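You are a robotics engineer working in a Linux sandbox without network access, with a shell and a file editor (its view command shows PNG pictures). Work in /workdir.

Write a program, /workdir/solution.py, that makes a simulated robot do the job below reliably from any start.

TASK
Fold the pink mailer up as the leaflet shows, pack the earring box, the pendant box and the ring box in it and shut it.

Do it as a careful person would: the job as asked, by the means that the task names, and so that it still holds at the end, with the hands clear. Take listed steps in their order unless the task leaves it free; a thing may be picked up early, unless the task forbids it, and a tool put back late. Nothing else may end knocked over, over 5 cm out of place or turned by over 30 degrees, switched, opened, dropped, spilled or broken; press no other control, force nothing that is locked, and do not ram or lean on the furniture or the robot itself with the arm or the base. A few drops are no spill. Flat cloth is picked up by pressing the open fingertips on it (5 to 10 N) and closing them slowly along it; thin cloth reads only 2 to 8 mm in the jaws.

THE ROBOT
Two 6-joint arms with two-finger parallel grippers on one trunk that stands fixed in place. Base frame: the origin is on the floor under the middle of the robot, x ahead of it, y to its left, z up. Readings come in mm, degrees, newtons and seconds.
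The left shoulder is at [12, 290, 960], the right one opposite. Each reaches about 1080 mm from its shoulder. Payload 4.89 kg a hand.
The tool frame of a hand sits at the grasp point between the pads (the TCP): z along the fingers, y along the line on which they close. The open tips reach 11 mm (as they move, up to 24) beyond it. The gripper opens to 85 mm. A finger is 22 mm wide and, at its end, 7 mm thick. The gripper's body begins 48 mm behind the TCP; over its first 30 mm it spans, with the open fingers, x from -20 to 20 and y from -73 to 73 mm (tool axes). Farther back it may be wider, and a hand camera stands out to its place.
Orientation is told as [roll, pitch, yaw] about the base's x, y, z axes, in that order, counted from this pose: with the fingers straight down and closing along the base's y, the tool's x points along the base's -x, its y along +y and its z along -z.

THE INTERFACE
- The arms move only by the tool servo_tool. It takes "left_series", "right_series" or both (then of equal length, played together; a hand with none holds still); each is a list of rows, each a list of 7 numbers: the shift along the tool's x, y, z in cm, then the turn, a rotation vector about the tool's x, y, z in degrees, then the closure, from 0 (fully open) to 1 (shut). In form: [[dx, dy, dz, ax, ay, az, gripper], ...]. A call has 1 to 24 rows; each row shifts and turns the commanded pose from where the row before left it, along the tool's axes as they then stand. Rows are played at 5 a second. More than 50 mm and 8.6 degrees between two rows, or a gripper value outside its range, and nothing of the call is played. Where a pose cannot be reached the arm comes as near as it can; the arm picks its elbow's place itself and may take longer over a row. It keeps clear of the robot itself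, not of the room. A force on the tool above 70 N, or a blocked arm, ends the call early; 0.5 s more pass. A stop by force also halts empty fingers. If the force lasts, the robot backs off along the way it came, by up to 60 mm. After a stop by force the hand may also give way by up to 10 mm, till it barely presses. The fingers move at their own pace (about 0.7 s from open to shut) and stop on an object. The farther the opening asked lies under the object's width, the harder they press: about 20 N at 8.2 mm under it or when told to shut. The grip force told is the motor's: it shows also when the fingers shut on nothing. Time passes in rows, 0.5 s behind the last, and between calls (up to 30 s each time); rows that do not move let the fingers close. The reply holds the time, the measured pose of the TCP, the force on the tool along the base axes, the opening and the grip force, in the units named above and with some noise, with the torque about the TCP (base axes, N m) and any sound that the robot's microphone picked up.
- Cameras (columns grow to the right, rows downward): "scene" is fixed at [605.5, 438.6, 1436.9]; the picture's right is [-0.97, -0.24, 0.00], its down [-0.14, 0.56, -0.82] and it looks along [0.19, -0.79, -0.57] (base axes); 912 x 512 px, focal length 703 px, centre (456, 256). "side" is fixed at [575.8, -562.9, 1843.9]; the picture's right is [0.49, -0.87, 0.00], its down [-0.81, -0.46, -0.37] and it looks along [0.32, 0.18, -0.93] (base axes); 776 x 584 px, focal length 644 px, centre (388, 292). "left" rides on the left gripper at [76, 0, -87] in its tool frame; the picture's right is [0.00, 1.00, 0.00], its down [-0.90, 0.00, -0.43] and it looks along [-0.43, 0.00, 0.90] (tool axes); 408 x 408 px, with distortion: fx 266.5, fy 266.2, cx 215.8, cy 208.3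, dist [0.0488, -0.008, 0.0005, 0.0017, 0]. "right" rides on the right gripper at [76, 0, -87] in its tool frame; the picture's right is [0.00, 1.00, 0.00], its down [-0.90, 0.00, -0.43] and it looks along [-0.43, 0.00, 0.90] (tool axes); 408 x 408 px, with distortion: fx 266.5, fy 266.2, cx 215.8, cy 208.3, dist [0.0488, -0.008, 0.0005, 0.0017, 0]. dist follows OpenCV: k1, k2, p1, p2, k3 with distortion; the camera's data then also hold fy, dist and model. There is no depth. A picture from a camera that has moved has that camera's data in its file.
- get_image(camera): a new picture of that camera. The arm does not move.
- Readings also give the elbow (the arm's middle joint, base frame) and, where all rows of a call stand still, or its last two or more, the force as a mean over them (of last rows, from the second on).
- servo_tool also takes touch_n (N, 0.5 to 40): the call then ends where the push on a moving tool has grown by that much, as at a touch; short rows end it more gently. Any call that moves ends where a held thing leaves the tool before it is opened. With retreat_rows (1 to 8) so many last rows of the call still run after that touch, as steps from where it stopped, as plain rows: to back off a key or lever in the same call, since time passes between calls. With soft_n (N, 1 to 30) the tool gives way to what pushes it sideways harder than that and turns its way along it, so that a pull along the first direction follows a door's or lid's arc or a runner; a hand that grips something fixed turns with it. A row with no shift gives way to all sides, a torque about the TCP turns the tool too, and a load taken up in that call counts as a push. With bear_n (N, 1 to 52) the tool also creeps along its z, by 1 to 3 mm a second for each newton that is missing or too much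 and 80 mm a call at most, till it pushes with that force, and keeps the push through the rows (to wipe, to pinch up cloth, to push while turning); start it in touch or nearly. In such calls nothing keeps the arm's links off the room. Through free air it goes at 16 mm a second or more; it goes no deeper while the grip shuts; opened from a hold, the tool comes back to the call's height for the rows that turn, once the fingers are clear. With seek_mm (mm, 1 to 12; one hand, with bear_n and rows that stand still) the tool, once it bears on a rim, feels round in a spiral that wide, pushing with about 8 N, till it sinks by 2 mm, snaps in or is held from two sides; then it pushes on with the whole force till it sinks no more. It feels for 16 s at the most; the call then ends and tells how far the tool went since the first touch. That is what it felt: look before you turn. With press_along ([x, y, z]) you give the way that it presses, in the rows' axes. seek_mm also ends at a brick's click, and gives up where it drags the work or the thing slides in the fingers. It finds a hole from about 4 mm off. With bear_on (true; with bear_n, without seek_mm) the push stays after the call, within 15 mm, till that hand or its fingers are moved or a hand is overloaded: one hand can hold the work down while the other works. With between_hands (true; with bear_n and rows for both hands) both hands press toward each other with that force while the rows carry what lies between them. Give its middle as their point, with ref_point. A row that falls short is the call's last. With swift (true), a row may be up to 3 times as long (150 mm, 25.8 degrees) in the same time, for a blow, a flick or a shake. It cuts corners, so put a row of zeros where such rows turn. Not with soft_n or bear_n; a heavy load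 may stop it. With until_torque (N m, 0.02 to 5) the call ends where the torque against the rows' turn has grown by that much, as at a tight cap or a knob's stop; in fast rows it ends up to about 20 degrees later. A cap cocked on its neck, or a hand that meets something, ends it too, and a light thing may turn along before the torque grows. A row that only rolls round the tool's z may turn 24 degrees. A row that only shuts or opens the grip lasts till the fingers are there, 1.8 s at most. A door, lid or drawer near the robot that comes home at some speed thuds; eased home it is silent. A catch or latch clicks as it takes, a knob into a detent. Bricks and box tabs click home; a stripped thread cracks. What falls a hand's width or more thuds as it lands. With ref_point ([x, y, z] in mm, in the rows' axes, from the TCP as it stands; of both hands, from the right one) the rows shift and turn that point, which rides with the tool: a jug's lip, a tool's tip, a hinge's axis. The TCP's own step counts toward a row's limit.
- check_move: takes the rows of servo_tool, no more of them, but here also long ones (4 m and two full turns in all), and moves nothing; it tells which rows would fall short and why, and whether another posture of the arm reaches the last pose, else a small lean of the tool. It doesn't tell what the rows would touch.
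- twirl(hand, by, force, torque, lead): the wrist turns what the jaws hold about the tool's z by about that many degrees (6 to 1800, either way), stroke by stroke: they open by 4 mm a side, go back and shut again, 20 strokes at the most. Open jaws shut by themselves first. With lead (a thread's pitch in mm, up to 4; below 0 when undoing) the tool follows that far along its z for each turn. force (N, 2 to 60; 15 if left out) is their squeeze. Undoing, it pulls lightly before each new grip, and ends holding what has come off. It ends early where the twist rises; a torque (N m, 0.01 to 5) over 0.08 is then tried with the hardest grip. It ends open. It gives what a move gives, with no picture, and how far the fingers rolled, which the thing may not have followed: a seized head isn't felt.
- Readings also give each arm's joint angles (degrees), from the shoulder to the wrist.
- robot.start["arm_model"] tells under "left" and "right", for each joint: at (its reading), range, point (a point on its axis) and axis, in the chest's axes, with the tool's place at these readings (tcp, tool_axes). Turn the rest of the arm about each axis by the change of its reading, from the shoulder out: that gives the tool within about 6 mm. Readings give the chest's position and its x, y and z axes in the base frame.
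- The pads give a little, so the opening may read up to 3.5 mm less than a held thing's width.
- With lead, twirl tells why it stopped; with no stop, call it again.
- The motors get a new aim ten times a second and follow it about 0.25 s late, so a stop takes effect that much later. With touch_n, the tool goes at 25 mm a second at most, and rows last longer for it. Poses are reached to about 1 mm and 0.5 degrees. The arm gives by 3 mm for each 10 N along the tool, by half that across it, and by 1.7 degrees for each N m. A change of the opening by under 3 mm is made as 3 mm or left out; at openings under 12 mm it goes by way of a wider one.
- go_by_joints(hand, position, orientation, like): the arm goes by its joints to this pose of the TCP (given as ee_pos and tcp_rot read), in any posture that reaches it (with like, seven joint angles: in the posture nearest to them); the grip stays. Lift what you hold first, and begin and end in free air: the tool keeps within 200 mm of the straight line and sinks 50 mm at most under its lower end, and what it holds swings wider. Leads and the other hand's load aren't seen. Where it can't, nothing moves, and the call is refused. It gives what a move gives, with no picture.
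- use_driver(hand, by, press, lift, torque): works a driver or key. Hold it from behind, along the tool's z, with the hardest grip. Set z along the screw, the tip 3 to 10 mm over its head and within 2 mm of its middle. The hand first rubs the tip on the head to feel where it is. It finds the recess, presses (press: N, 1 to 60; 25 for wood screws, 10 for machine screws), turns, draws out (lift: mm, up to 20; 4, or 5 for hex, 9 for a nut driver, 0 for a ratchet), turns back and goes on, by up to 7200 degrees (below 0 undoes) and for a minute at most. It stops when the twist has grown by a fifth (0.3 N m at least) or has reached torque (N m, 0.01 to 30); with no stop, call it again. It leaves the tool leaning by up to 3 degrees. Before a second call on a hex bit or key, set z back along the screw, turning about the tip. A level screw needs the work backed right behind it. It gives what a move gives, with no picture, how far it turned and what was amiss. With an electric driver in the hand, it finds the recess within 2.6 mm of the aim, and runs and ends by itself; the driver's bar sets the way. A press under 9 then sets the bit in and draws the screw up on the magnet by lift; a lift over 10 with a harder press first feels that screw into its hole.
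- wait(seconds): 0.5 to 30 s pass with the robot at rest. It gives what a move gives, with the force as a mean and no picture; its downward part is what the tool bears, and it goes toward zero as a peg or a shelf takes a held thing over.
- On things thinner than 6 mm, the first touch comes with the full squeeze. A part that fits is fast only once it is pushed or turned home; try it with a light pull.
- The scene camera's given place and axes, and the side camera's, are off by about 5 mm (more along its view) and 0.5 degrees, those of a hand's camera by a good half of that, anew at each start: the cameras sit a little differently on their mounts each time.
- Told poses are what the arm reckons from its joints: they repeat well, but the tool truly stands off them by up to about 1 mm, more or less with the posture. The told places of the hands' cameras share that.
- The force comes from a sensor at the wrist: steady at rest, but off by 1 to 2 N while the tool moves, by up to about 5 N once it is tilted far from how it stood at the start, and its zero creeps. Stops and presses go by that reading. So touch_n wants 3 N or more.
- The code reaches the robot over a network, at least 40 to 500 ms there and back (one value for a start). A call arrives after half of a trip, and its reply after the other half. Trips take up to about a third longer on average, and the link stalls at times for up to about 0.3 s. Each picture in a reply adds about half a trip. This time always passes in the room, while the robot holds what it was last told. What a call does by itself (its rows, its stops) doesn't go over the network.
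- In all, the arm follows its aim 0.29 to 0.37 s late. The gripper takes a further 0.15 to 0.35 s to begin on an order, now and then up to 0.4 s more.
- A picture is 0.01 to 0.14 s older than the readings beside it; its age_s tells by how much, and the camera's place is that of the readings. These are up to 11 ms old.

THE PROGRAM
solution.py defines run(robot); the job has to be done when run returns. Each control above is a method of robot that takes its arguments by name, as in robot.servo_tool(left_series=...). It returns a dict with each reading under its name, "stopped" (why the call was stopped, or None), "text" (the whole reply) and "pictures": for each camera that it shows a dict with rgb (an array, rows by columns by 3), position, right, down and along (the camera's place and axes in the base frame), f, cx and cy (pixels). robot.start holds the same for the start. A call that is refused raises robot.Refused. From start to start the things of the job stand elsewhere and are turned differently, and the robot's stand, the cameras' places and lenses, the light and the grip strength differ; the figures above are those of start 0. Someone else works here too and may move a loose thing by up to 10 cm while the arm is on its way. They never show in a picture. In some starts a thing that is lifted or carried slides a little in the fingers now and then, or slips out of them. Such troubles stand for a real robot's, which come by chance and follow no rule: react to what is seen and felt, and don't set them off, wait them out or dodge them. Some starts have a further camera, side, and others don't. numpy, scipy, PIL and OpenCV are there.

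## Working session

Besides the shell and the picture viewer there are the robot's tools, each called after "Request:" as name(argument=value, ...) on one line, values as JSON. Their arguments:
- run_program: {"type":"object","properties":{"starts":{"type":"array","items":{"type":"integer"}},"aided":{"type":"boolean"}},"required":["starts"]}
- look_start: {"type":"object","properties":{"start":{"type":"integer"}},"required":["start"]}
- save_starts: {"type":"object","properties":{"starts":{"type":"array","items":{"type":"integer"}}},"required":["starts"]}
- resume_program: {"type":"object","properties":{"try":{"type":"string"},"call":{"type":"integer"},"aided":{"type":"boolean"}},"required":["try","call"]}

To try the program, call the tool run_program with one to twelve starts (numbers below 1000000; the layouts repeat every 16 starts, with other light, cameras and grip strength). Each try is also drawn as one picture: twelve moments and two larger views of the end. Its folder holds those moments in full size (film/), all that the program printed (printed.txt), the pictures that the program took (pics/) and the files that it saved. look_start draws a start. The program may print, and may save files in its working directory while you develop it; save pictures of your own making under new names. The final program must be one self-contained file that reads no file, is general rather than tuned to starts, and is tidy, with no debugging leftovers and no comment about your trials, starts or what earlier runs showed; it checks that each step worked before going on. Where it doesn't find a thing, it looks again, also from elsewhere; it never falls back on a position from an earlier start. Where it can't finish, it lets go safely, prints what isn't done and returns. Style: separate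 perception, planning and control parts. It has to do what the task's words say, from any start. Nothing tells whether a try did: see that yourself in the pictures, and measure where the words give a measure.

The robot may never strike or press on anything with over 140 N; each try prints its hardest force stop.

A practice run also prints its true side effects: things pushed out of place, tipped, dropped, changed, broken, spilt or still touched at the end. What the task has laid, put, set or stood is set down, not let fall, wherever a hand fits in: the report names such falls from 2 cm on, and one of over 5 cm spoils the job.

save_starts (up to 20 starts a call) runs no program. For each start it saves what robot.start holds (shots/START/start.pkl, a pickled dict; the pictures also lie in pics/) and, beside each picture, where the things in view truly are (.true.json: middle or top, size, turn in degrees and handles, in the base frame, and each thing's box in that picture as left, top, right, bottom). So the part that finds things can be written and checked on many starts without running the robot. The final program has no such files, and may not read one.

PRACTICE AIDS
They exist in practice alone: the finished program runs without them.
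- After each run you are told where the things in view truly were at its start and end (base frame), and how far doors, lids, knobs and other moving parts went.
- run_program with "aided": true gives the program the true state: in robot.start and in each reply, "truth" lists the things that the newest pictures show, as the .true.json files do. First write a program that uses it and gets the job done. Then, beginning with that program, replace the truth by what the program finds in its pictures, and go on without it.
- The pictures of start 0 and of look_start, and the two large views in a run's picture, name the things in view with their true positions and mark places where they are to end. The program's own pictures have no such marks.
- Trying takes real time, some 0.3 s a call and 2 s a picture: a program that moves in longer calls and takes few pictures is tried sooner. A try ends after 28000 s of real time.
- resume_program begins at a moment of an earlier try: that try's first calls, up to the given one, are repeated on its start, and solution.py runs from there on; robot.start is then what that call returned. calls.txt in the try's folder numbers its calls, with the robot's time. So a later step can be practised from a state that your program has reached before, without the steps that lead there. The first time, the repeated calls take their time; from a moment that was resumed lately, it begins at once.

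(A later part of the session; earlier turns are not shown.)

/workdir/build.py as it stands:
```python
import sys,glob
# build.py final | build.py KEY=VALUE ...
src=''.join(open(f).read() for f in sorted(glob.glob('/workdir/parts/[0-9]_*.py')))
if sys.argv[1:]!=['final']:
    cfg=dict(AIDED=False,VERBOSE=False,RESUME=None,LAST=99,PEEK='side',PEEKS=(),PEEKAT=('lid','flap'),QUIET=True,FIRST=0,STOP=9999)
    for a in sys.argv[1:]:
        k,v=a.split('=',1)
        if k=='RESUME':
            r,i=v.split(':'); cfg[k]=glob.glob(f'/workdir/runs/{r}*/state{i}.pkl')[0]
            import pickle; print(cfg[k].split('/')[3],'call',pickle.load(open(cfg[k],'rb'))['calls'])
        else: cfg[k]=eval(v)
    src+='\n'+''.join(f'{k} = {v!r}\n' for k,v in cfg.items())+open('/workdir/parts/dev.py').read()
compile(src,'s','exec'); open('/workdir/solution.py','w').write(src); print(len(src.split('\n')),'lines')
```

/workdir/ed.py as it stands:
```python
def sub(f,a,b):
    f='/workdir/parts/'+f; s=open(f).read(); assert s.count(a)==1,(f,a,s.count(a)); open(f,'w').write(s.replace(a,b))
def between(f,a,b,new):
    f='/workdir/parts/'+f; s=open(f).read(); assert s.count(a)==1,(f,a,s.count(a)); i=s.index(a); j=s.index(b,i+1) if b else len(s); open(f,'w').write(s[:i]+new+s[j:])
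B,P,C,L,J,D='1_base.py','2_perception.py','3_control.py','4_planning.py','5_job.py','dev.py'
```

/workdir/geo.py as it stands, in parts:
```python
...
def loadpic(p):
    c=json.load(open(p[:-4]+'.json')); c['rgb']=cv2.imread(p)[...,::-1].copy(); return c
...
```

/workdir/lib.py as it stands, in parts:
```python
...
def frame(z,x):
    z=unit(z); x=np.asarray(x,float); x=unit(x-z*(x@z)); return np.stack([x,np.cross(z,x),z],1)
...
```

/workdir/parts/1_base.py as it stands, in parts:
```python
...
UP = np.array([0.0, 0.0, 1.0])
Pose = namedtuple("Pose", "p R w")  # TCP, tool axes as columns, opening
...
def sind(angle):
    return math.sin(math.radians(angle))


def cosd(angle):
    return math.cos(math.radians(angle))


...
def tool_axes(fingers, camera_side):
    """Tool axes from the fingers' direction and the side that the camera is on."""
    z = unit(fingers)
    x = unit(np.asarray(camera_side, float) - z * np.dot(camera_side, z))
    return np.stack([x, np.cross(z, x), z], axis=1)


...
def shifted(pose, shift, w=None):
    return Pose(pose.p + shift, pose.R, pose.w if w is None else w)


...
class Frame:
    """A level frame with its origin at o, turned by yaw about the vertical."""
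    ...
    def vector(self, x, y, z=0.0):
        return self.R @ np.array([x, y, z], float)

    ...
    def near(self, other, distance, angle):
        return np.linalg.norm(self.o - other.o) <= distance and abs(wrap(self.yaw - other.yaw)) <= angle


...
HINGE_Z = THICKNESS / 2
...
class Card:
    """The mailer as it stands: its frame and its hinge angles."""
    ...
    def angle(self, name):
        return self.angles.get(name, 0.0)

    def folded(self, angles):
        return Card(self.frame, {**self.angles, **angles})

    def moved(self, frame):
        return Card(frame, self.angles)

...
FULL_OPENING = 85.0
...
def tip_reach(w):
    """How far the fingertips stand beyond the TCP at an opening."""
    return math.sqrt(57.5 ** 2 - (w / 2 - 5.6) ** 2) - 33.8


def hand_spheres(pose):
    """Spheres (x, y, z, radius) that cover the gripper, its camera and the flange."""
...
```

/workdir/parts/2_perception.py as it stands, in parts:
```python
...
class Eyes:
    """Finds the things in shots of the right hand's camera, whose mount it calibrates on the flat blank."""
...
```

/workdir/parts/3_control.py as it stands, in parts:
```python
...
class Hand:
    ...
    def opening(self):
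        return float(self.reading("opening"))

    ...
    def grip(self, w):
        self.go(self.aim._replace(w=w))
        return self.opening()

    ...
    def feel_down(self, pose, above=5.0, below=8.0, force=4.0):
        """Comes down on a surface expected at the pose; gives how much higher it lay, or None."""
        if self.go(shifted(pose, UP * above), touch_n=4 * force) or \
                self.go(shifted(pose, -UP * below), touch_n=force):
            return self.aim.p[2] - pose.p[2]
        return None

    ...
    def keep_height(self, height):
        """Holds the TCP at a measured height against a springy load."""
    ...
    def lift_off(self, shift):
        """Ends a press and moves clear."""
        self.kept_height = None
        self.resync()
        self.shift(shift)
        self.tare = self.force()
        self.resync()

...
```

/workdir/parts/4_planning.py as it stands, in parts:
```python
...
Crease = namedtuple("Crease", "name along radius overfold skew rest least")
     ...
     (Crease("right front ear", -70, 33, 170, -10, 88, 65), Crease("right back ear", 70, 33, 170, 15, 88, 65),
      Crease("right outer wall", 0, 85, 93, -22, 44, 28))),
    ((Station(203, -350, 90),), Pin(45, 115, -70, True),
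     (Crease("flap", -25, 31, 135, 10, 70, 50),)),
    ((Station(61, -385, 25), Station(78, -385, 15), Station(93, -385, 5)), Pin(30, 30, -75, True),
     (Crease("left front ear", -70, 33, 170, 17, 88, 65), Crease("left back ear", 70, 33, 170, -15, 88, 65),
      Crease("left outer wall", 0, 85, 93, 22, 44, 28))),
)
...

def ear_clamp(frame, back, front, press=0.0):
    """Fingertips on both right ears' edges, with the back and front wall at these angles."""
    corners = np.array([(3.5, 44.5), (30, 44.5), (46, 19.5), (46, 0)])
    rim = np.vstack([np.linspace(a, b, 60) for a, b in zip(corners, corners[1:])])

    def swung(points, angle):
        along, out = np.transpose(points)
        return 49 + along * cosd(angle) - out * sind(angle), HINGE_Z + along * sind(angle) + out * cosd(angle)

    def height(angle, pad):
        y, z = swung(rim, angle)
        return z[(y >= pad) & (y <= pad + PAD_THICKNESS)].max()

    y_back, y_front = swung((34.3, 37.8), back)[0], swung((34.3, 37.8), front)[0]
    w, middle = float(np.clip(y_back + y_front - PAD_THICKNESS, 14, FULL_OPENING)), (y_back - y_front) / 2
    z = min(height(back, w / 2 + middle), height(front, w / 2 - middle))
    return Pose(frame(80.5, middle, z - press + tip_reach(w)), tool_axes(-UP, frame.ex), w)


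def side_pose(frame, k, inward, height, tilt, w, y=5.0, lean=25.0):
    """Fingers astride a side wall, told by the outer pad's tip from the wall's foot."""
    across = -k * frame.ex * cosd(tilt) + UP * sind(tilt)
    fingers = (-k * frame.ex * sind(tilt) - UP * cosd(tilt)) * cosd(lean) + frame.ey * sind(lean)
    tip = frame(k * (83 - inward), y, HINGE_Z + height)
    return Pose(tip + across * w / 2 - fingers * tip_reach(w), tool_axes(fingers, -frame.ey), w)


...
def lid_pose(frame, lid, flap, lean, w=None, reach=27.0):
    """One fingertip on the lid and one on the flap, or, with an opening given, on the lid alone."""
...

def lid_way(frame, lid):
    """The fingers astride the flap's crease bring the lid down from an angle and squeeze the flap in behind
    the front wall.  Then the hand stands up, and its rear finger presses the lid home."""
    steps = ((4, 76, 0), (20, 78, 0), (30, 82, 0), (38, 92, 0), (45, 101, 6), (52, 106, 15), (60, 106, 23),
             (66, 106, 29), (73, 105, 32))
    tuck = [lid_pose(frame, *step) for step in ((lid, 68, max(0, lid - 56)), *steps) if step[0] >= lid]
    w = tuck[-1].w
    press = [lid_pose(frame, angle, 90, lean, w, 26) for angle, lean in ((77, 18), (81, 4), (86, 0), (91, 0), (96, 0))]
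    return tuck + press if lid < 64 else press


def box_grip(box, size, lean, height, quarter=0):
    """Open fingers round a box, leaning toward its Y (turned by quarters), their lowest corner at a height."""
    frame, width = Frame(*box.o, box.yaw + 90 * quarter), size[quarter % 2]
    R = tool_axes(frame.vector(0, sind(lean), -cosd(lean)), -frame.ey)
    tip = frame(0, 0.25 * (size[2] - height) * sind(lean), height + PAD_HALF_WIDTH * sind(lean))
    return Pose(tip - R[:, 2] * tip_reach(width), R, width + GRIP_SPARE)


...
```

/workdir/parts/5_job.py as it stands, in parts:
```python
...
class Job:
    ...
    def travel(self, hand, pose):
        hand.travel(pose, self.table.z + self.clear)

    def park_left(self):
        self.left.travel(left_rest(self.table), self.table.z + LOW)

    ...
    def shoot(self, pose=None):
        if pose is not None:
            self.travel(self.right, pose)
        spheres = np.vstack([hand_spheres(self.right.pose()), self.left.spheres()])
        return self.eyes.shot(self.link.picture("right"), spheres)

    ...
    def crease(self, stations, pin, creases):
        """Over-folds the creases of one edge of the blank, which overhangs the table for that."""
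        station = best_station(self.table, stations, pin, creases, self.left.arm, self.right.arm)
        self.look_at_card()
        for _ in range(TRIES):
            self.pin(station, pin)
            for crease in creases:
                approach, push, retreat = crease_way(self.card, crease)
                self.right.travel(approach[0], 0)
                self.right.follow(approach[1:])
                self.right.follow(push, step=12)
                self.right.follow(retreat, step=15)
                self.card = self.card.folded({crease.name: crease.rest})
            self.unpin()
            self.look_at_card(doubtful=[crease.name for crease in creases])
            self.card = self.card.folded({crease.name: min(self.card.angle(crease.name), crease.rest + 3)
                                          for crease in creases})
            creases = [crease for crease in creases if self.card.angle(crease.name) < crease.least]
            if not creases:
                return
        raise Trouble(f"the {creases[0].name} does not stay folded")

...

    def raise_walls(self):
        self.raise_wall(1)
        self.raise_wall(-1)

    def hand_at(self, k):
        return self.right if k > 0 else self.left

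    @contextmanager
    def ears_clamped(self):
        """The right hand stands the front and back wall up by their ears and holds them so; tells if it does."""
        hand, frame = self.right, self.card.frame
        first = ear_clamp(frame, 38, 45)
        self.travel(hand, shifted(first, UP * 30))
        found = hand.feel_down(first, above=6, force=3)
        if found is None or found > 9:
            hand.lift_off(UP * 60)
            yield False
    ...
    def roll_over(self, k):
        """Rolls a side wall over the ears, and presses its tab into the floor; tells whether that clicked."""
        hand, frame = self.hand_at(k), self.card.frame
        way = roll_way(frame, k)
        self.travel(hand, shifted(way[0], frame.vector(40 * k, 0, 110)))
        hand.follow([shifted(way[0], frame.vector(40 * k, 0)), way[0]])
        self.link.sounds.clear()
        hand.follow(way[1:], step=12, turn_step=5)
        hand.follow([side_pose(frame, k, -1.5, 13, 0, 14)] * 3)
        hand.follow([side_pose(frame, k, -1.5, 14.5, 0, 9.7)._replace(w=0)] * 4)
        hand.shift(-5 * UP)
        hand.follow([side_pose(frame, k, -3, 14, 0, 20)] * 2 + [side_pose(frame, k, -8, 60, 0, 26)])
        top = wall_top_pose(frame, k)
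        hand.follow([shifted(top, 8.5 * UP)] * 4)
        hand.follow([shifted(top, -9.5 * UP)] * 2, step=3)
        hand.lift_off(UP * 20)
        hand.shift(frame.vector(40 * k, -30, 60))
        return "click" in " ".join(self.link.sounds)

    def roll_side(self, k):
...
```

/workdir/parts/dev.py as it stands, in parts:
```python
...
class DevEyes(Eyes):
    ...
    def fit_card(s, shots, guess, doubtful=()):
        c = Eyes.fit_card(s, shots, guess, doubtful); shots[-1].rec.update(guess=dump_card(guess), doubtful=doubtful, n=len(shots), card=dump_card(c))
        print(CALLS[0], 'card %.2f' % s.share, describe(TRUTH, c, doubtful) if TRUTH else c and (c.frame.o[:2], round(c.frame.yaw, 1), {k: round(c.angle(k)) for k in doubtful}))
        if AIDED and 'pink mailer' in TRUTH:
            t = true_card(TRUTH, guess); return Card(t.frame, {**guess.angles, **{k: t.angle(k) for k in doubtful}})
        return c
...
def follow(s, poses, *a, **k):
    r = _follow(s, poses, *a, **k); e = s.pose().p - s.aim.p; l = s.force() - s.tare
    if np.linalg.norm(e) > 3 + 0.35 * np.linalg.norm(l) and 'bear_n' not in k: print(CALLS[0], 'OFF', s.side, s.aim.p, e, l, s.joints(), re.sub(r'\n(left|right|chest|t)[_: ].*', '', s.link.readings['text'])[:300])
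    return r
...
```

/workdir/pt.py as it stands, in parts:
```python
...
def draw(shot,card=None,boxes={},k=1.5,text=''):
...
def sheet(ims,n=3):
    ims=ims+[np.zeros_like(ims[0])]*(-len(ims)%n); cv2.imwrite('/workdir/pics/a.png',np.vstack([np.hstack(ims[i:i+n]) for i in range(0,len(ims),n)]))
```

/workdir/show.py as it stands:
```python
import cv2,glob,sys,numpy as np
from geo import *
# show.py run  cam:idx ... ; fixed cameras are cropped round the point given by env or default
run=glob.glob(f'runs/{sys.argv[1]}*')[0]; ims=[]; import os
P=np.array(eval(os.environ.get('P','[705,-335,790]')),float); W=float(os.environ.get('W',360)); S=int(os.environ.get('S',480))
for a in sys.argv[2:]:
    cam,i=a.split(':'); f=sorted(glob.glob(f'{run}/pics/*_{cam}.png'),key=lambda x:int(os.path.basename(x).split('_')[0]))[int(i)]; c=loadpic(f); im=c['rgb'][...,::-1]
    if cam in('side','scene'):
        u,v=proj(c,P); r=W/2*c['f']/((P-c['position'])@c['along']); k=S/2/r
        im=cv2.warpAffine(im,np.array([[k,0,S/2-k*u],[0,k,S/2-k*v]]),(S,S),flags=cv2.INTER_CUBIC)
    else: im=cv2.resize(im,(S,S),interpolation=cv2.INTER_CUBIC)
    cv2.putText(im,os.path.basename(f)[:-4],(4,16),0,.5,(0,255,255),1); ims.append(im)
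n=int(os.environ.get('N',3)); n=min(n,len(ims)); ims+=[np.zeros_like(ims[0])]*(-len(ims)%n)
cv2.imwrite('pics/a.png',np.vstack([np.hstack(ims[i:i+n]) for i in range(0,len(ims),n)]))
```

```bash
cd /workdir; cut -c1-260 runs/064_start2/printed.txt | tail -50; ls runs/064_start2 runs/064_start2/film; tail -5 runs/064_start2/calls.txt
```

```text
170 card 0.92 [ 677. -385.] 16.0 t0 err [ 0.4 -0.7] -0.4 lbe=89(91) lfe=90(104) low=42(43) row=41(46)
== 5 raising the back and front wall call 170 
179 card 0.97 [ 651. -335.] -90.0 t0 err [1.5 0.7] -0.0 low=39(43) row=41(46)
186 card 0.88 [ 652. -335.] -90.0 t0 err [0.5 0.2] -0.3 low=39(43) row=41(46)
191 OFF right [ 659.2 -416.   777. ] [ 2.6 -1.9  6.7] [ 0.5 -5.3  0.9] [-17.7  43.8 130.4 219.9  77.7 -11.8] t: 434.1
192 OFF right [ 633.5 -416.9  841.8] [-0.3  0.5 -6. ] [ 0.7 -5.1  0.3] [-18.8  31.8 135.9 211.2  77.  -13.3] t: 435.5
194 OFF left [ 608.2 -289.5  859. ] [ -1.3   1.8 -10.4] [ 0.1  0.4 -0.7] [ 42.4  53.2  71.8 159.8  85.4  -6.1] t: 440.7
199 card 0.91 [ 650. -336.] -92.0 t0 err [1.4 0.4] 0.4 bw=36(36) flap=66(70) row=41(46)
207 card 0.89 [ 650. -337.] -92.0 t0 err [-0.7  0.9] 0.2 low=39(43) row=41(46)
215 OFF left [ 671.9 -295.7  859.7] [-0.5  0.9 -9.2] [ 0.5  0.1 -0.9] [ 34.1  61.5  51.3 134.8  61.6 129.9] t: 491.2
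221 card 0.91 [ 652. -336.] -91.0 t0 err [ 1.2 -0.6] -0.5 flap=65(70) fw=43(44) row=41(46)
== 6 rolling the side walls over call 221 
  237 l [ 648.5 -267.3  783.7] F [ 0.6 -1.   0.4] o 26.2 stopped in row 24 (left hand): the held thing left the tool; the comma 
  244 l [ 655.2 -261.7  816.2] F [-2.4 -0.5 13.2] o 0.0  click
244 OFF left [ 655.2 -260.3  808.2] [ 0.  -1.4  8. ] [-2.1 -1.7 11.5] [ 43.9  62.5  48.5 126.5 103.3  40.7] t: 551.5
heard: click
245 OFF left [ 656.1 -261.5  832.9] [-0.5  1.  -5.8] [ 0.4 -1.7 -1.6] [ 43.9  61.7  48.2 125.1 103.4  40.7] t: 552.5
253 card 0.82 [ 657. -342.] -91.0 t0 err [0.3 1. ] 0.2 bw=87(86) flap=65(70) fw=88(88) rfe=85(91) row=41(46)
  262 r [ 651.9 -414.1  774.7] F [-0.2 -1.9  1. ] o 27.5 stopped in row 1 (right hand): the held thing left the tool; the comma 
  269 r [ 659.  -417.8  815.4] F [ 1.1  2.3 13.7] o 0.0  click
280 card 0.87 [ 657. -342.] -91.0 t0 err [1.3 0.7] 0.1 bw=89(89) flap=65(70) fw=89(88) row=89(88)
== 7 folding the wings call 280 
301 card 0.84 [ 657. -343.] -91.0 t0 err [1.  1.3] 0.2 flap=65(70) rw=95(95)
320 card 0.87 [ 657. -343.] -91.0 t0 err [0.5 1. ] 0.1 flap=65(70) lw=95(96)
== 8 packing the boxes call 320 
322 card 0.95 [ 657. -343.] -91.0 t0 err [0.9 1.3] 0.3 flap=65(70)
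340 card 0.97 [ 657. -343.] -91.0 t0 err [0.9 1.4] 0.3 flap=65(70) | earr [11.  2.] 0
347 card 0.95 [ 657. -343.] -91.0 t0 err [0.9 1.9] 0.2 flap=65(70) | earr [42.  3.] 1
363 card 0.94 [ 658. -343.] -91.0 t0 err [1.1 0.9] 0.2 flap=65(70) | earr [42.  2.] 0 | pend [-32.  -1.] 1
370 card 0.95 [ 658. -343.] -91.0 t0 err [0.7 1. ] 0.2 flap=65(70) | earr [42.  2.] 0 | pend [-47.  -1.] 1
384 card 0.94 [ 658. -343.] -91.0 t0 err [1.2 1. ] 0.3 flap=65(70) | earr [42.  2.] 0 | pend [-47.  -1.] 1 | ring [-6.  3.] 0
396 card 0.95 [ 658. -341.] -91.0 t0 err [1.  0.5] 0.3 flap=65(70) | earr [39.  3.] 1 | pend [-45.  -1.] 0 | ring [-6.  3.] 0
== 9 shutting the lid call 396 
400 card 0.86 [ 658. -341.] -91.0 t0 err [0.5 0.7] 0.1 flap=65(70) lid=-1(-2) | earr [39.  3.] 1 | pend [-45.  -1.] 0 | ring [-6.  3.] 0
  407 r [ 642.  -341.7  860.4] F [ 1.3 -0.5  1.9] o 35.8 stopped in row 3 (right hand): the held thing left the tool; the comma 
  413 r [ 622.3 -340.7  832.5] F [ 0.  -1.   2.7] o 37.8 stopped in row 4 (right hand): the held thing left the tool; the comma 
419 OFF right [ 625.3 -341.6  889.1] [-0.9 -0.1 -3.1] [-0.4  0.1 -0.2] [ -5.6  19.1 107.6 126.8  90.2 -94.7] t: 904.8
423 card 0.83 [ 659. -341.] -91.0 t0 err [1.6 1. ] 0.4 flap=52(88) lid=49(50) | earr [42.  1.] 0 | pend [-47.  -3.] 1 | ring [-5.  2.] 1
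432 OFF right [ 623.8 -342.3  818.4] [ 3.9 -0.3 12.2] [ 5.  -0.5 24.5] [ -5.8  24.2 111.1 137.   89.9 -95.2] t: 927.6
433 OFF right [ 623.5 -342.2  812.5] [ 2.1 -0.5 10.5] [-1.1 -0.2 21.1] [ -5.8  24.9 111.3 137.4  90.  -95.2] t: 928.8
  435 r [ 624.6 -342.8  886.1] F [ 0.6  0.2 -0.1] o 37.8 stopped in row 2 (right hand): the held thing left the tool; the comma 
440 card 0.87 [ 678. -343.] -91.0 t0 err [1.  1.1] -0.0 flap=66(88) lid=49(50) | earr [40.  1.] 0 | pend [-49.  -7.] 0 | ring [-6. -4.] 0
449 OFF right [ 642.9 -343.4  818.4] [ 3.1 -0.7  9. ] [ 4.2 -0.8 17.1] [ -5.7  26.4 107.9 135.8  89.9 -94.8] t: 956.8
  452 r [ 642.9 -344.   886.1] F [0.3 0.1 0.3] o 36.5 stopped in row 2 (right hand): the held thing left the tool; the comma 
457 card 0.85 [ 694. -344.] -91.0 t0 err [0.8 0.6] -0.2 flap=66(88) lid=49(50) | earr [41. -2.] 0 | pend [-50.  -8.] -1 | ring [-7. -6.] 0
466 OFF right [ 658.4 -344.1  818.4] [ 4.  -0.1 11.7] [ 4.6 -0.6 25.6] [ -5.7  27.8 105.3 134.9  89.8 -94.5] t: 986.3
467 OFF right [ 658.1 -344.1  812.5] [ 4.6 -0.4 14.3] [ 4.1 -1.4 21.8] [ -5.7  28.1 105.5 135.5  89.8 -94.5] t: 987.5
  469 r [ 658.2 -343.7  885.6] F [ 0.6 -0.3  0.1] o 38.4 stopped in row 2 (right hand): the held thing left the tool; the comma 
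474 card 0.86 [ 714. -344.] -91.0 t0 err [1.1 0.3] 0.0 flap=66(88) lid=49(50) | earr [38. -4.] 0 | pend [-51. -12.] -1 | ring [ -7. -13.] 0
474 TROUBLE the lid does not stay shut ['shut_lid']
runs/064_start2:
calls.txt
film
film.png
pics
printed.txt
rec.pkl
solution.py
state0.pkl
state1.pkl
state2.pkl
state3.pkl
state4.pkl
state5.pkl
state6.pkl
state7.pkl
state8.pkl
state9.pkl

runs/064_start2/film:
00_0s.png
01_39s.png
02_83s.png
03_126s.png
04_183s.png
05_257s.png
06_319s.png
07_445s.png
08_617s.png
09_761s.png
10_891s.png
11_1000s.png
470 991.5 s servo_tool
471 995.7 s servo_tool
472 995.9 s get_image
473 999.2 s servo_tool
474 999.4 s get_image
```

```bash
cd /workdir; ls runs/067_start1/pics | grep png | head -30; P=[650,-415,790] W=160 N=3 S=440 python3 show.py 067 right:0 right:1 side:1
```

```text
277_side.png
278_right.png
281_side.png
283_side.png
285_side.png
287_side.png
289_side.png
291_side.png
293_side.png
295_side.png
297_side.png
300_side.png
303_side.png
304_right.png
```

View /workdir/pics/a.png

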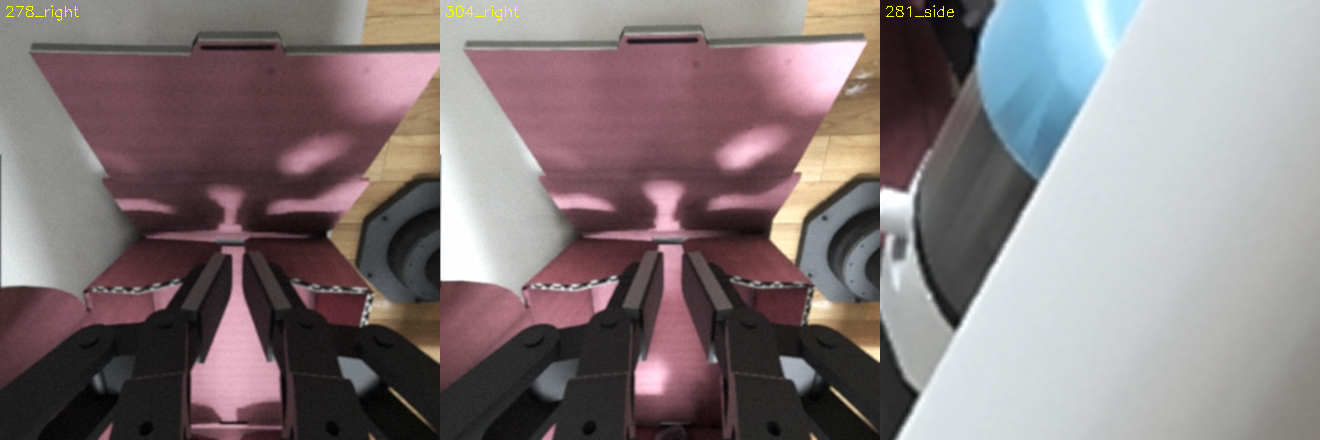

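```bash
cd /workdir; python3 -c "
import cv2,numpy as np
a=cv2.imread('runs/067_start1/pics/278_right.png')[200:400,60:380]
a=(255*(a/255.)**0.6).astype(np.uint8)
cv2.imwrite('pics/a.png',cv2.resize(a,None,fx=3.5,fy=3.5,interpolation=cv2.INTER_CUBIC))"; sed -n 215,232p runs/064_start1/calls.txt; sed -n 1,200p card.py | head -70
```

```text
215 479.3 s servo_tool
216 480.9 s servo_tool
217 482.1 s servo_tool
218 483.9 s servo_tool
219 485.0 s servo_tool
220 486.7 s servo_tool
221 489.0 s servo_tool
222 490.7 s servo_tool
223 492.6 s servo_tool
224 493.9 s servo_tool
225 495.2 s servo_tool
226 496.7 s servo_tool
227 499.0 s servo_tool
228 499.9 s servo_tool
229 501.4 s servo_tool
230 502.9 s servo_tool
231 507.1 s servo_tool
232 509.4 s servo_tool
import numpy as np, cv2
from kin import rmat, tipz
HZ=1.5
def _panels():
    P={'floor':(None,None,None,[(-83,-49),(83,-49),(83,49),(-83,49)])}
    for n,s in(('f',-1),('b',1)):
        P[n+'w']=('floor',(0,49*s),(0,s),[(-80.5,49*s),(80.5,49*s),(80.5,97*s),(-80.5,97*s)])
    P['lid']=('bw',(0,97),(0,1),[(-72.3,97),(72.3,97),(72.3,191.5),(-72.3,191.5)])
    P['tf']=('lid',(0,191.5),(0,1),[(-67,191.5),(67,191.5),(67,215),(58,230),(46,234),(-46,234),(-58,230),(-67,215)])
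    for m,k in(('l',-1),('r',1)):
        mir=lambda pts,s=1:[(x*k,y*s) for x,y in pts]
        for n,s in(('f',-1),('b',1)): P[m+n+'e']=(n+'w',(80.5*k,0),(k,0),mir([(80.5,52.5),(125,52.5),(125,79),(100,95),(80.5,95)],s))
        P[m+'ow']=('floor',(83*k,0),(k,0),mir([(83,-50.3),(131.5,-50.3),(131.5,50.3),(83,50.3)]))
        P[m+'wt']=(m+'ow',(131.5*k,0),(k,0),mir([(131.5,-46.5),(138.3,-46.5),(138.3,46.5),(131.5,46.5)]))
        P[m+'iw']=(m+'wt',(138.3*k,0),(k,0),mir([(138.3,-46),(184,-43.5),(184,43.5),(138.3,46)]))
        P[m+'lw']=('lid',(72.3*k,0),(k,0),mir([(72.3,99),(85,103),(100,116),(111,138),(111,170),(98,181),(72.3,183)]))
    return P
PANELS=_panels()
def _samples(poly,step=4):
    poly=np.array(poly,np.float32); out=[]
    for a,b in zip(poly,np.roll(poly,-1,0)):
        n=int(np.linalg.norm(b-a)/2)+1; out+=[a+(b-a)*i/n for i in range(n)]
    lo,hi=poly.min(0),poly.max(0)
    out+=[(x,y) for x in np.arange(lo[0],hi[0],step) for y in np.arange(lo[1],hi[1],step) if cv2.pointPolygonTest(poly,(float(x),float(y)),False)>0]
    return np.c_[np.array(out),np.full(len(out),HZ)]
SAMPLES={k:_samples(v[3]) for k,v in PANELS.items()}
class Card:
    def __init__(s,M,**A): s.M=M; s.A=A
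    def T(s,n):
        par,h,o,_=PANELS[n]
        if par is None: return s.M.R,s.M.o
        R,t=s.T(par); Q=rmat((o[1],-o[0],0),np.radians(s.A.get(n,0))); h=np.array([*h,HZ])
        return R@Q,R@(h-Q@h)+t
    def pt(s,n,x,y,z=HZ): R,t=s.T(n); return R@np.array([x,y,z],float)+t
    def pts(s,n): R,t=s.T(n); return SAMPLES[n]@R.T+t
    def poly(s,n): return np.array([s.pt(n,*p) for p in PANELS[n][3]])
    def but(s,**A): return Card(s.M,**{**s.A,**A})
    def gaps(s,p,R,g,skip=()):
        return {n:round(float(hand_dist((s.pts(n)-p)@R,g).min())-1.45,1) for n in PANELS if n not in skip}
def _seg(P,a,b):
    a=np.array(a,float); d=np.array(b,float)-a; t=np.clip((P-a)@d/(d@d),0,1); return np.linalg.norm(P-a-t[:,None]*d,axis=1)
def _both(*d):
    d=np.stack(d); return np.where(d.max(0)>0,np.linalg.norm(np.maximum(d,0),axis=0),d.max(0))
def hand_dist(P,g):
    x=abs(P[:,0]); y=abs(P[:,1]); z=P[:,2]; w=42.7*(1-g); t=tipz(g); Q=np.c_[y,z]; u=t-z
    ky=62+0*g; kz=-87+24*g
    D=[_both(x-11,abs(y-w-3.75)-3.75,abs(u-19)-19),
       _both(x-13.5,w+6-y,(y-w-14-(u-7)*17/44)*.93,7-u,u-57),
       _both(x-19.5,_seg(Q,(w+7.5,t-44.5),(13.2,-78))-6),
       _both(x-13.5,_seg(Q,(w+25.5,t-51),(ky-5*g,kz))-6),
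       _both(x-13.5,_seg(Q,(30.6,-84),(ky-5*g,kz))-7),
       _both(x-20,y-40,z+66),
       _both(np.hypot(x,y)-42,z+80,-300-z),
       np.linalg.norm(P-[82,0,-100],axis=1)-24,_seg(P,(-45,0,-100),(-45,0,-122))-20]
    return np.min(D,0)
def draw(path,scenes,res=1.,size=(420,300)):
    "scenes: list of (card,[(p,R,g)..]); top, front and side views in the card's frame"
    rows=[]
    for card,hands in scenes:
        M=card.M; ims=[]
        for a,b in((0,1),(0,2),(1,2)):
            im=np.full((size[1],size[0],3),255,np.uint8); oy=size[1]*(.6 if b==1 else .85)
            f=lambda W:np.c_[size[0]/2+((W-M.o)@M.R)[:,a]/res,oy-((W-M.o)@M.R)[:,b]/res].round().astype(np.int32)
            for (p,R,g),col in zip(hands,((200,160,120),(120,200,160))):
                G=np.mgrid[-70:110:2.,-80:80:2.,-150:26:2.].reshape(3,-1).T; G=G[hand_dist(G,g)<0]
                for u,v in f(G@R.T+p):
                    if 0<=u<size[0]-1 and 0<=v<size[1]-1: im[v:v+2,u:u+2]=col
            for n in PANELS: cv2.polylines(im,[f(card.poly(n))],True,(80,0,220),1)
            ims.append(im)
        rows.append(np.hstack(ims))
```

View /workdir/pics/a.png

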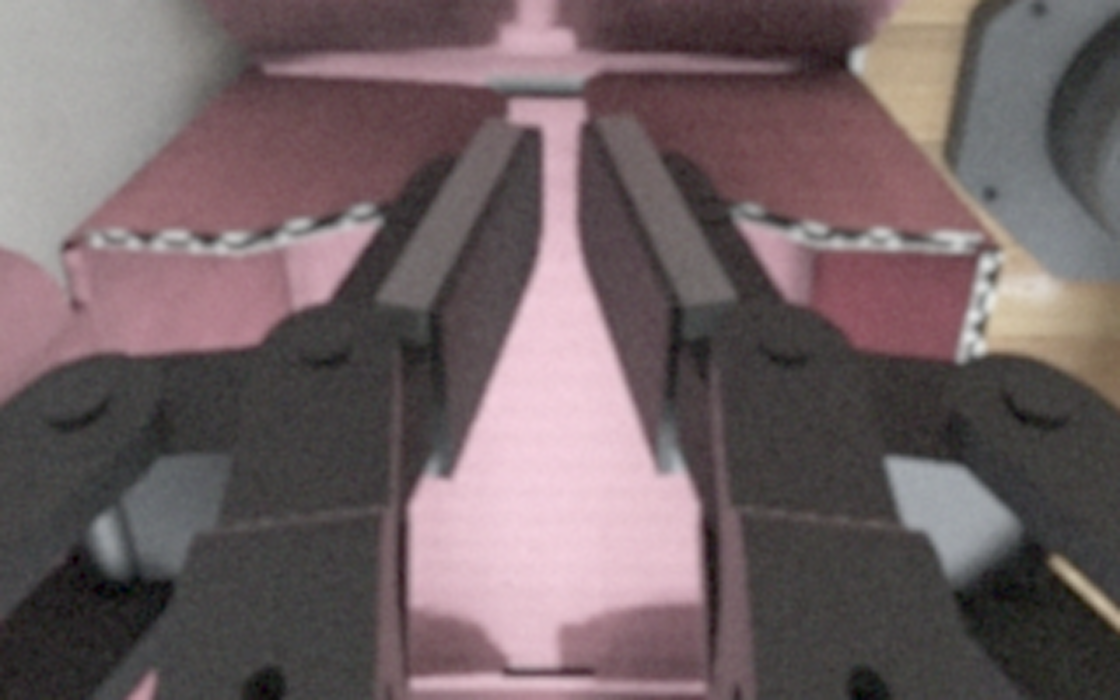

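```bash
cd /workdir; python3 build.py RESUME=064_start2:9 "PEEKS=[('Hand','follow')]" STOP=440
```

```text
064_start2 call 396
1831 lines
```

Request:
resume_program(try="064_start2", call=396, aided=true)

```text
start 2: the program ran to its end; ended at 914 s after 45 calls; force stops 0; side effects: none; picture: runs/068_start2/film.png
truly, at the start (base frame, mm): pink mailer middle [711.0, -406.0, 741.0], turned -86.0 degrees; earring box middle [715.0, -109.0, 750.0], turned 173.0 degrees; pink mailer inside top [715.0, -406.0, 743.0], turned -86.0 degrees; pendant box middle [783.0, -200.0, 749.0], turned -167.0 degrees; ring box middle [917.0, -98.0, 752.0], turned 54.0 degrees; pink mailer right front ear middle [647.0, -512.0, 741.0], turned to -0.0 degrees (shut 90.0, open 0.0); polish jar middle [705.0, 15.0, 760.0], turned -90.0 degrees; cleaner bottle middle [705.0, -42.0, 773.0], turned -90.0 degrees; pink mailer front wall middle [638.0, -412.0, 741.0], turned to 0.0 degrees (shut 90.0, open 0.0); wax stick middle [763.0, 15.0, 763.0], turned -90.0 degrees; pink mailer right outer wall middle [719.0, -513.0, 741.0], turned to -0.0 degrees (shut 90.0, open 0.0); pink mailer right wall top middle [721.0, -541.0, 741.0], turned to -0.0 degrees (shut 90.0, open 0.0); pink mailer right inner wall middle [723.0, -567.0, 741.0], turned to 0.0 degrees (shut 90.0, open 0.0); ear back tin middle [767.0, -42.0, 760.0], turned -90.0 degrees; dusting brush middle [815.0, 15.0, 772.0], turned -90.0 degrees; pink mailer left front ear middle [632.0, -311.0, 741.0], turned to -0.0 degrees (shut 90.0, open 0.0)
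truly, at the end (base frame, mm): pink mailer middle [659.0, -341.0, 741.0], turned -91.0 degrees; earring box middle [660.0, -382.0, 753.0], turned 179.0 degrees; pendant box middle [659.0, -294.0, 752.0], turned -91.0 degrees; ring box middle [662.0, -336.0, 755.0], turned 89.0 degrees; pink mailer right wall top middle [658.0, -421.0, 790.0], turned to 89.4 degrees (shut 90.0, open 0.0); pink mailer right lid wing middle [658.0, -412.0, 770.0], turned to 94.8 degrees (shut 90.0, open 0.0); pink mailer right outer wall middle [658.0, -425.0, 766.0], turned to 89.4 degrees (shut 90.0, open 0.0); pink mailer right inner wall middle [658.0, -418.0, 766.0], turned to 89.7 degrees (shut 90.0, open 0.0); pink mailer lid middle [660.0, -341.0, 787.0], turned to 91.5 degrees (shut 90.0, open 0.0); pink mailer front wall middle [610.0, -340.0, 765.0], turned to 89.2 degrees (shut 90.0, open 0.0); pink mailer tuck flap middle [613.0, -340.0, 764.0], turned to 88.0 degrees (shut 90.0, open 0.0); pink mailer back wall middle [708.0, -342.0, 766.0], turned to 91.3 degrees (shut 90.0, open 0.0); pink mailer left wall top middle [661.0, -261.0, 789.0], turned to 91.5 degrees (shut 90.0, open 0.0); pink mailer left lid wing middle [661.0, -271.0, 770.0], turned to 95.1 degrees (shut 90.0, open 0.0); pink mailer left inner wall middle [661.0, -265.0, 766.0], turned to 87.7 degrees (shut 90.0, open 0.0); pink mailer left outer wall middle [661.0, -258.0, 766.0], turned to 89.4 degrees (shut 90.0, open 0.0)
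truly, parts that move: pink mailer right front ear turns from 90 (shut) to 0 (open) degrees: -0 at the start, -0 to 169.5 on the way, 89.4 at the end; pink mailer front wall turns from 90 (shut) to 0 (open) degrees: 0 at the start, 0 to 89.7 on the way, 89.2 at the end; pink mailer right outer wall turns from 90 (shut) to 0 (open) degrees: -0 at the start, -0 to 90.5 on the way, 89.4 at the end; pink mailer right wall top turns from 90 (shut) to 0 (open) degrees: -0 at the start, -0 to 98.9 on the way, 89.4 at the end; pink mailer right inner wall turns from 90 (shut) to 0 (open) degrees: 0 at the start, 0 to 110.2 on the way, 89.7 at the end; pink mailer left front ear turns from 90 (shut) to 0 (open) degrees: -0 at the start, -0 to 170.6 on the way, 89.4 at the end; pink mailer right back ear turns from 90 (shut) to 0 (open) degrees: 0 at the start, 0 to 170.4 on the way, 89.4 at the end; pink mailer right lid wing turns from 90 (shut) to 0 (open) degrees: 0 at the start, -0.9 to 172 on the way, 94.8 at the end
== 9 shutting the lid call 396 
398 pk (658.0, -341.0, 741.0, -91.0, 0) lid=-1 flap=65
401 pk (658.0, -341.0, 741.0, -91.0, 0) lid=-1 flap=65
402 card 0.84 [ 658. -341.] -91.0 t0 err [0.5 0.7] 0.2 flap=65(70) lid=-1(-2) | earr [39.  3.] 1 | pend [-45.  -1.] 0 | ring [-6.  3.] 0
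404 pk (658.0, -341.0, 741.0, -91.0, 0) lid=-1 flap=65 | r [ -0.2  42.5 204.2] F[0.2 2.1 1.6] o25.9
406 pk (658.0, -341.0, 741.0, -91.0, 0) lid=-1 flap=65 | r [ -0.6  42.3 184. ] F[0.6 0.  0.3] o25.9
408 pk (658.0, -341.0, 741.0, -91.0, 0) lid=3 flap=78 | r [ -0.4  31.5 173.6] F[ 0.1 -0.3  1.6] o25.9
410 pk (658.0, -341.0, 741.0, -91.0, 0) lid=15 flap=81 | r [ -0.1   6.6 160.6] F[ 1.4 -0.9  3.3] o29.1
412 pk (657.0, -341.0, 741.0, -91.0, 0) lid=24 flap=87 | r [ -0.1  -5.4 147.3] F[ 0.7 -0.6  3.6] o32.3
414 pk (656.0, -341.0, 741.0, -91.0, 0) lid=32 flap=99 | r [ -0.2 -11.3 131.3] F[0.4 0.3 2.8] o35.5
416 pk (656.0, -341.0, 741.0, -91.0, 0) lid=39 flap=107 | r [ -0.6 -17.4 120.5] F[-0.8 -0.3  4. ] o35.5
418 pk (659.0, -341.0, 741.0, -91.0, 0) lid=47 flap=108 | r [ -0.5 -24.6 110.6] F[-0.4 -1.5  3.2] o35.5
420 pk (660.0, -341.0, 741.0, -91.0, 0) lid=56 flap=106 | r [ -0.5 -32.1  99.2] F[ 0.9 -1.8  2.8] o35.8
422 pk (661.0, -341.0, 741.0, -91.0, 0) lid=62 flap=106 | r [ -0.5 -36.9  90.2] F[-0.3 -3.2  3. ] o35.8
424 pk (663.0, -341.0, 741.0, -91.0, 0) lid=70 flap=102 | r [ -0.4 -38.4  80.4] F[ 0.1 -3.   4.8] o35.5
426 pk (660.0, -341.0, 741.0, -91.0, 0) lid=75 flap=100 | r [ -0.4 -40.1  82.1] F[ 0.5 -1.4  0.4] o38.4
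428 pk (660.0, -341.0, 741.0, -91.0, 0) lid=78 flap=99 | r [ -0.4 -36.7  83.3] F[ 0.  -0.1  2.4] o38.4
430 pk (659.0, -341.0, 741.0, -91.0, 0) lid=84 flap=95 | r [ -0.3 -36.4  78.5] F[0.2 0.3 1.8] o38.4
432 pk (659.0, -341.0, 741.0, -91.0, 0) lid=89 flap=90 | r [ -0.5 -36.3  73. ] F[-0.3 -0.2  2.8] o38.4
434 pk (659.0, -341.0, 741.0, -91.0, 0) lid=92 flap=88 | r [ -0.4 -35.6  69.6] F[ 0.5 -0.1  7.4] o38.4
436 pk (659.0, -341.0, 741.0, -91.0, 0) lid=92 flap=88 | r [ -0.2 -35.7 146.5] F[0.  0.2 0.1] o38.4
438 pk (659.0, -341.0, 741.0, -91.0, 0) lid=92 flap=88
441 pk (659.0, -341.0, 741.0, -91.0, 0) lid=92 flap=88
441 TROUBLE stop ['shut_lid', 'look_at_card', '<genexpr>', 'shoot', 'travel', 'travel', 'g', 'peek']
```

```bash
cd /workdir; cat > t.py <<'E'
from pt import *
from geo import loadpic
S=pickle.load(open('runs/064_start1/state6.pkl','rb')); card=Card(Frame(*S['card'][0],S['card'][1]),S['card'][2]); eyes=Eyes(); eyes.mount=S['eyes']['mount']
print({k:round(v) for k,v in card.angles.items()})
pic=loadpic('runs/067_start1/pics/278_right.png'); print(pic.keys())
fr=card.frame; pose=Pose(fr(81,.2,57.4),tool_axes(-UP,fr.ex),23.)
ims=[]
for g in (80,88):
    shot=eyes.shot(pic,hand_spheres(pose)); c=eyes.fit_card([shot],card.folded({'back wall':g,'front wall':g}),['back wall','front wall'])
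    print(eyes.share,c and (c.frame.o,c.angle('back wall'),c.angle('front wall'))); ims.append(draw(shot,c or card.folded({'back wall':79,'front wall':86})))
sheet(ims,2)
E
python3 t.py
```

```text
{'front wall': 43, 'back wall': 35, 'lid': 0, 'flap': 70, 'right back ear': 90, 'right front ear': 91, 'right outer wall': 47, 'right wall top': 0, 'right inner wall': 0, 'right wing': 0, 'left back ear': 90, 'left front ear': 91, 'left outer wall': 44, 'left wall top': 0, 'left inner wall': 0, 'left wing': 0}
dict_keys(['position', 'right', 'down', 'along', 'f', 'cx', 'cy', 'fy', 'dist', 'model', 'age_s', 'rgb'])
0.7735849056603774 (array([ 648.84, -336.27,  740.27]), np.float64(79.03119459172676), np.float64(86.51097401027035))
0.7735849056603774 (array([ 648.9 , -336.24,  740.27]), np.float64(79.07503191108623), np.float64(86.41881521648166))
```

View /workdir/pics/a.png

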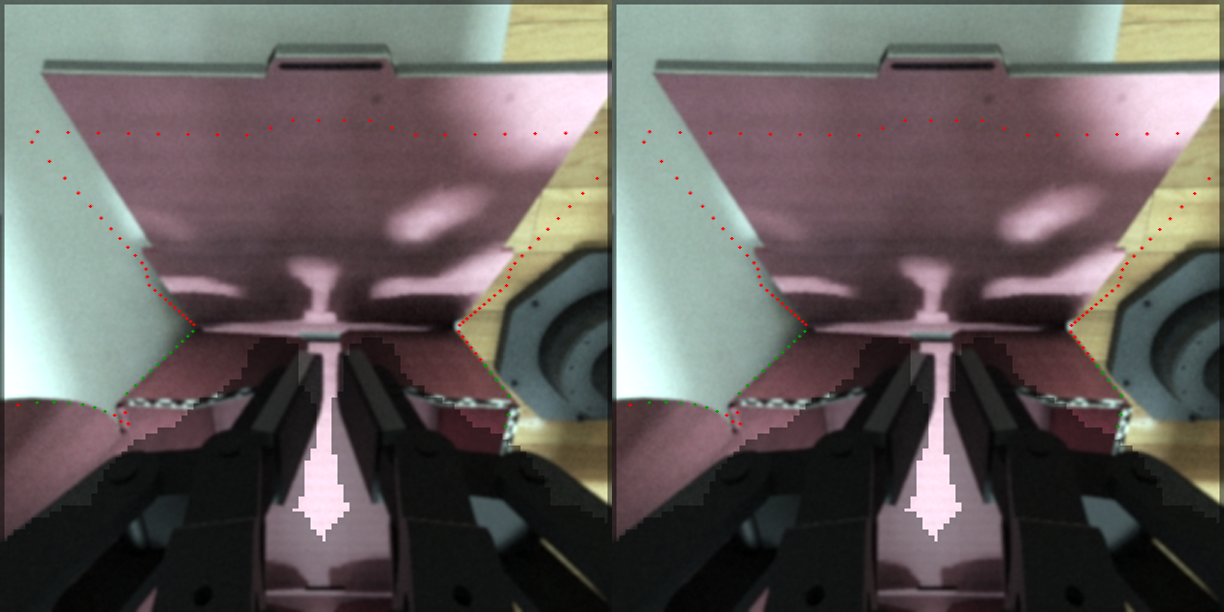

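```bash
cd /workdir; cat > t.py <<'E'
from ed import *
between(L,'def ear_clamp(','def side_pose(','''def clamp_way(frame):
    """Fingertips on the edges of both right ears, which stand the front and back wall up as they sink and close."""
    def pressing(angle):
        along, out, give = 30.8, 38.0, 3.0
        w = min(2 * (49 + along * cosd(angle) - out * sind(angle)), FULL_OPENING)
        z = HINGE_Z + along * sind(angle) + out * cosd(angle) - give
        return Pose(frame(80.5, 0, z + tip_reach(w)), tool_axes(-UP, frame.ex), w)

    touch = Pose(frame(80.5, 4.5, 55 + tip_reach(FULL_OPENING)), tool_axes(-UP, frame.ex), FULL_OPENING)
    return [touch] + [pressing(angle) for angle in (47, 54, 61, 68, 74, 80, 84, 88)]


''')
between(L,'def lid_way(','def box_grip(','''def lid_way(frame, lid):
    """The fingers astride the flap's crease bring the lid down from an angle and squeeze the flap in behind
    the front wall.  Then the hand stands up, and its rear finger presses the lid home."""
    steps = ((4, 76, 0), (20, 78, 0), (30, 82, 0), (38, 92, 0), (45, 102, 6), (51, 112, 16), (58, 116, 24),
             (65, 116, 30), (71, 113, 32))
    tuck = [lid_pose(frame, *step) for step in ((lid, 68, max(0, lid - 56)), *steps) if step[0] >= lid]
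    press = [lid_pose(frame, angle, 90, lean, 37, 26) for angle, lean in ((77, 18), (81, 4), (86, 0), (91, 0), (96, 0))]
    return tuck + press if lid < 64 else press


''')
sub(L,'''Crease("right outer wall", 0, 85, 93, -22, 44, 28)''','''Crease("right outer wall", 0, 85, 93, -22, 41, 28)''')
sub(L,'''Crease("left outer wall", 0, 85, 93, 22, 44, 28)''','''Crease("left outer wall", 0, 85, 93, 22, 41, 28)''')
sub(L,'''135, 10, 70, 50)''','''135, 10, 66, 50)''')
sub(J,"crease.rest + 3)","crease.rest + 1)")
between(J,'''    @contextmanager
    def ears_clamped(''','''    @contextmanager
    def wall_held(''','''    def clamp_ears(self):
        """The right hand stands the front and back wall up by their ears and holds them so; tells if it does."""
        hand, walls, way = self.right, ("back wall", "front wall"), clamp_way(self.card.frame)
        self.travel(hand, shifted(way[0], UP * 30))
        found = hand.feel_down(way[0], above=6, force=3)
        if found is None or found > 6:
            return False
        for pose in way[1:]:
            hand.follow([pose] * 2)
        height = way[-1].p[2] + 3
        for _ in range(3):
            hand.keep_height(height)
            card = self.eyes.fit_card([self.shoot()], self.card.folded(dict.fromkeys(walls, 87)), walls)
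            if card is None or not card.frame.near(self.card.frame, 6, 3):
                return False
            low, high = sorted(card.angle(wall) for wall in walls)
            if low > 84 and high < 91:
                self.card = self.card.moved(card.frame)
                return True
            height += np.clip((low + high) / 2 - 87.5, -3, 3) / 1.5
        return False

    @contextmanager
    def ears_clamped(self):
        yield self.clamp_ears()
        hand, frame = self.right, self.card.frame
        self.park_left()
        hand.lift_off(frame.vector(6, 0, 6))
        hand.follow([shifted(hand.aim, frame.vector(*way)) for way in ((0, 0, 20), (20, -25, 40), (20, -25, 100))])

''')
sub(J,'''        hand.follow([shifted(top, 8.5 * UP)] * 4)
        hand.follow([shifted(top, -9.5 * UP)] * 2, step=3)
''','''        hand.follow([shifted(top, 8.5 * UP)] * 4)
        if hand.opening() < 1.5:
            hand.follow([shifted(top, -9.5 * UP)] * 2, step=3)
        else:
            hand.grip(26)
''')
E
python3 t.py; python3 build.py RESUME=064_start1:6 "PEEKAT=('back wall','front wall')" LAST=6 VERBOSE=True
```

```text
064_start1 call 214
1835 lines
```

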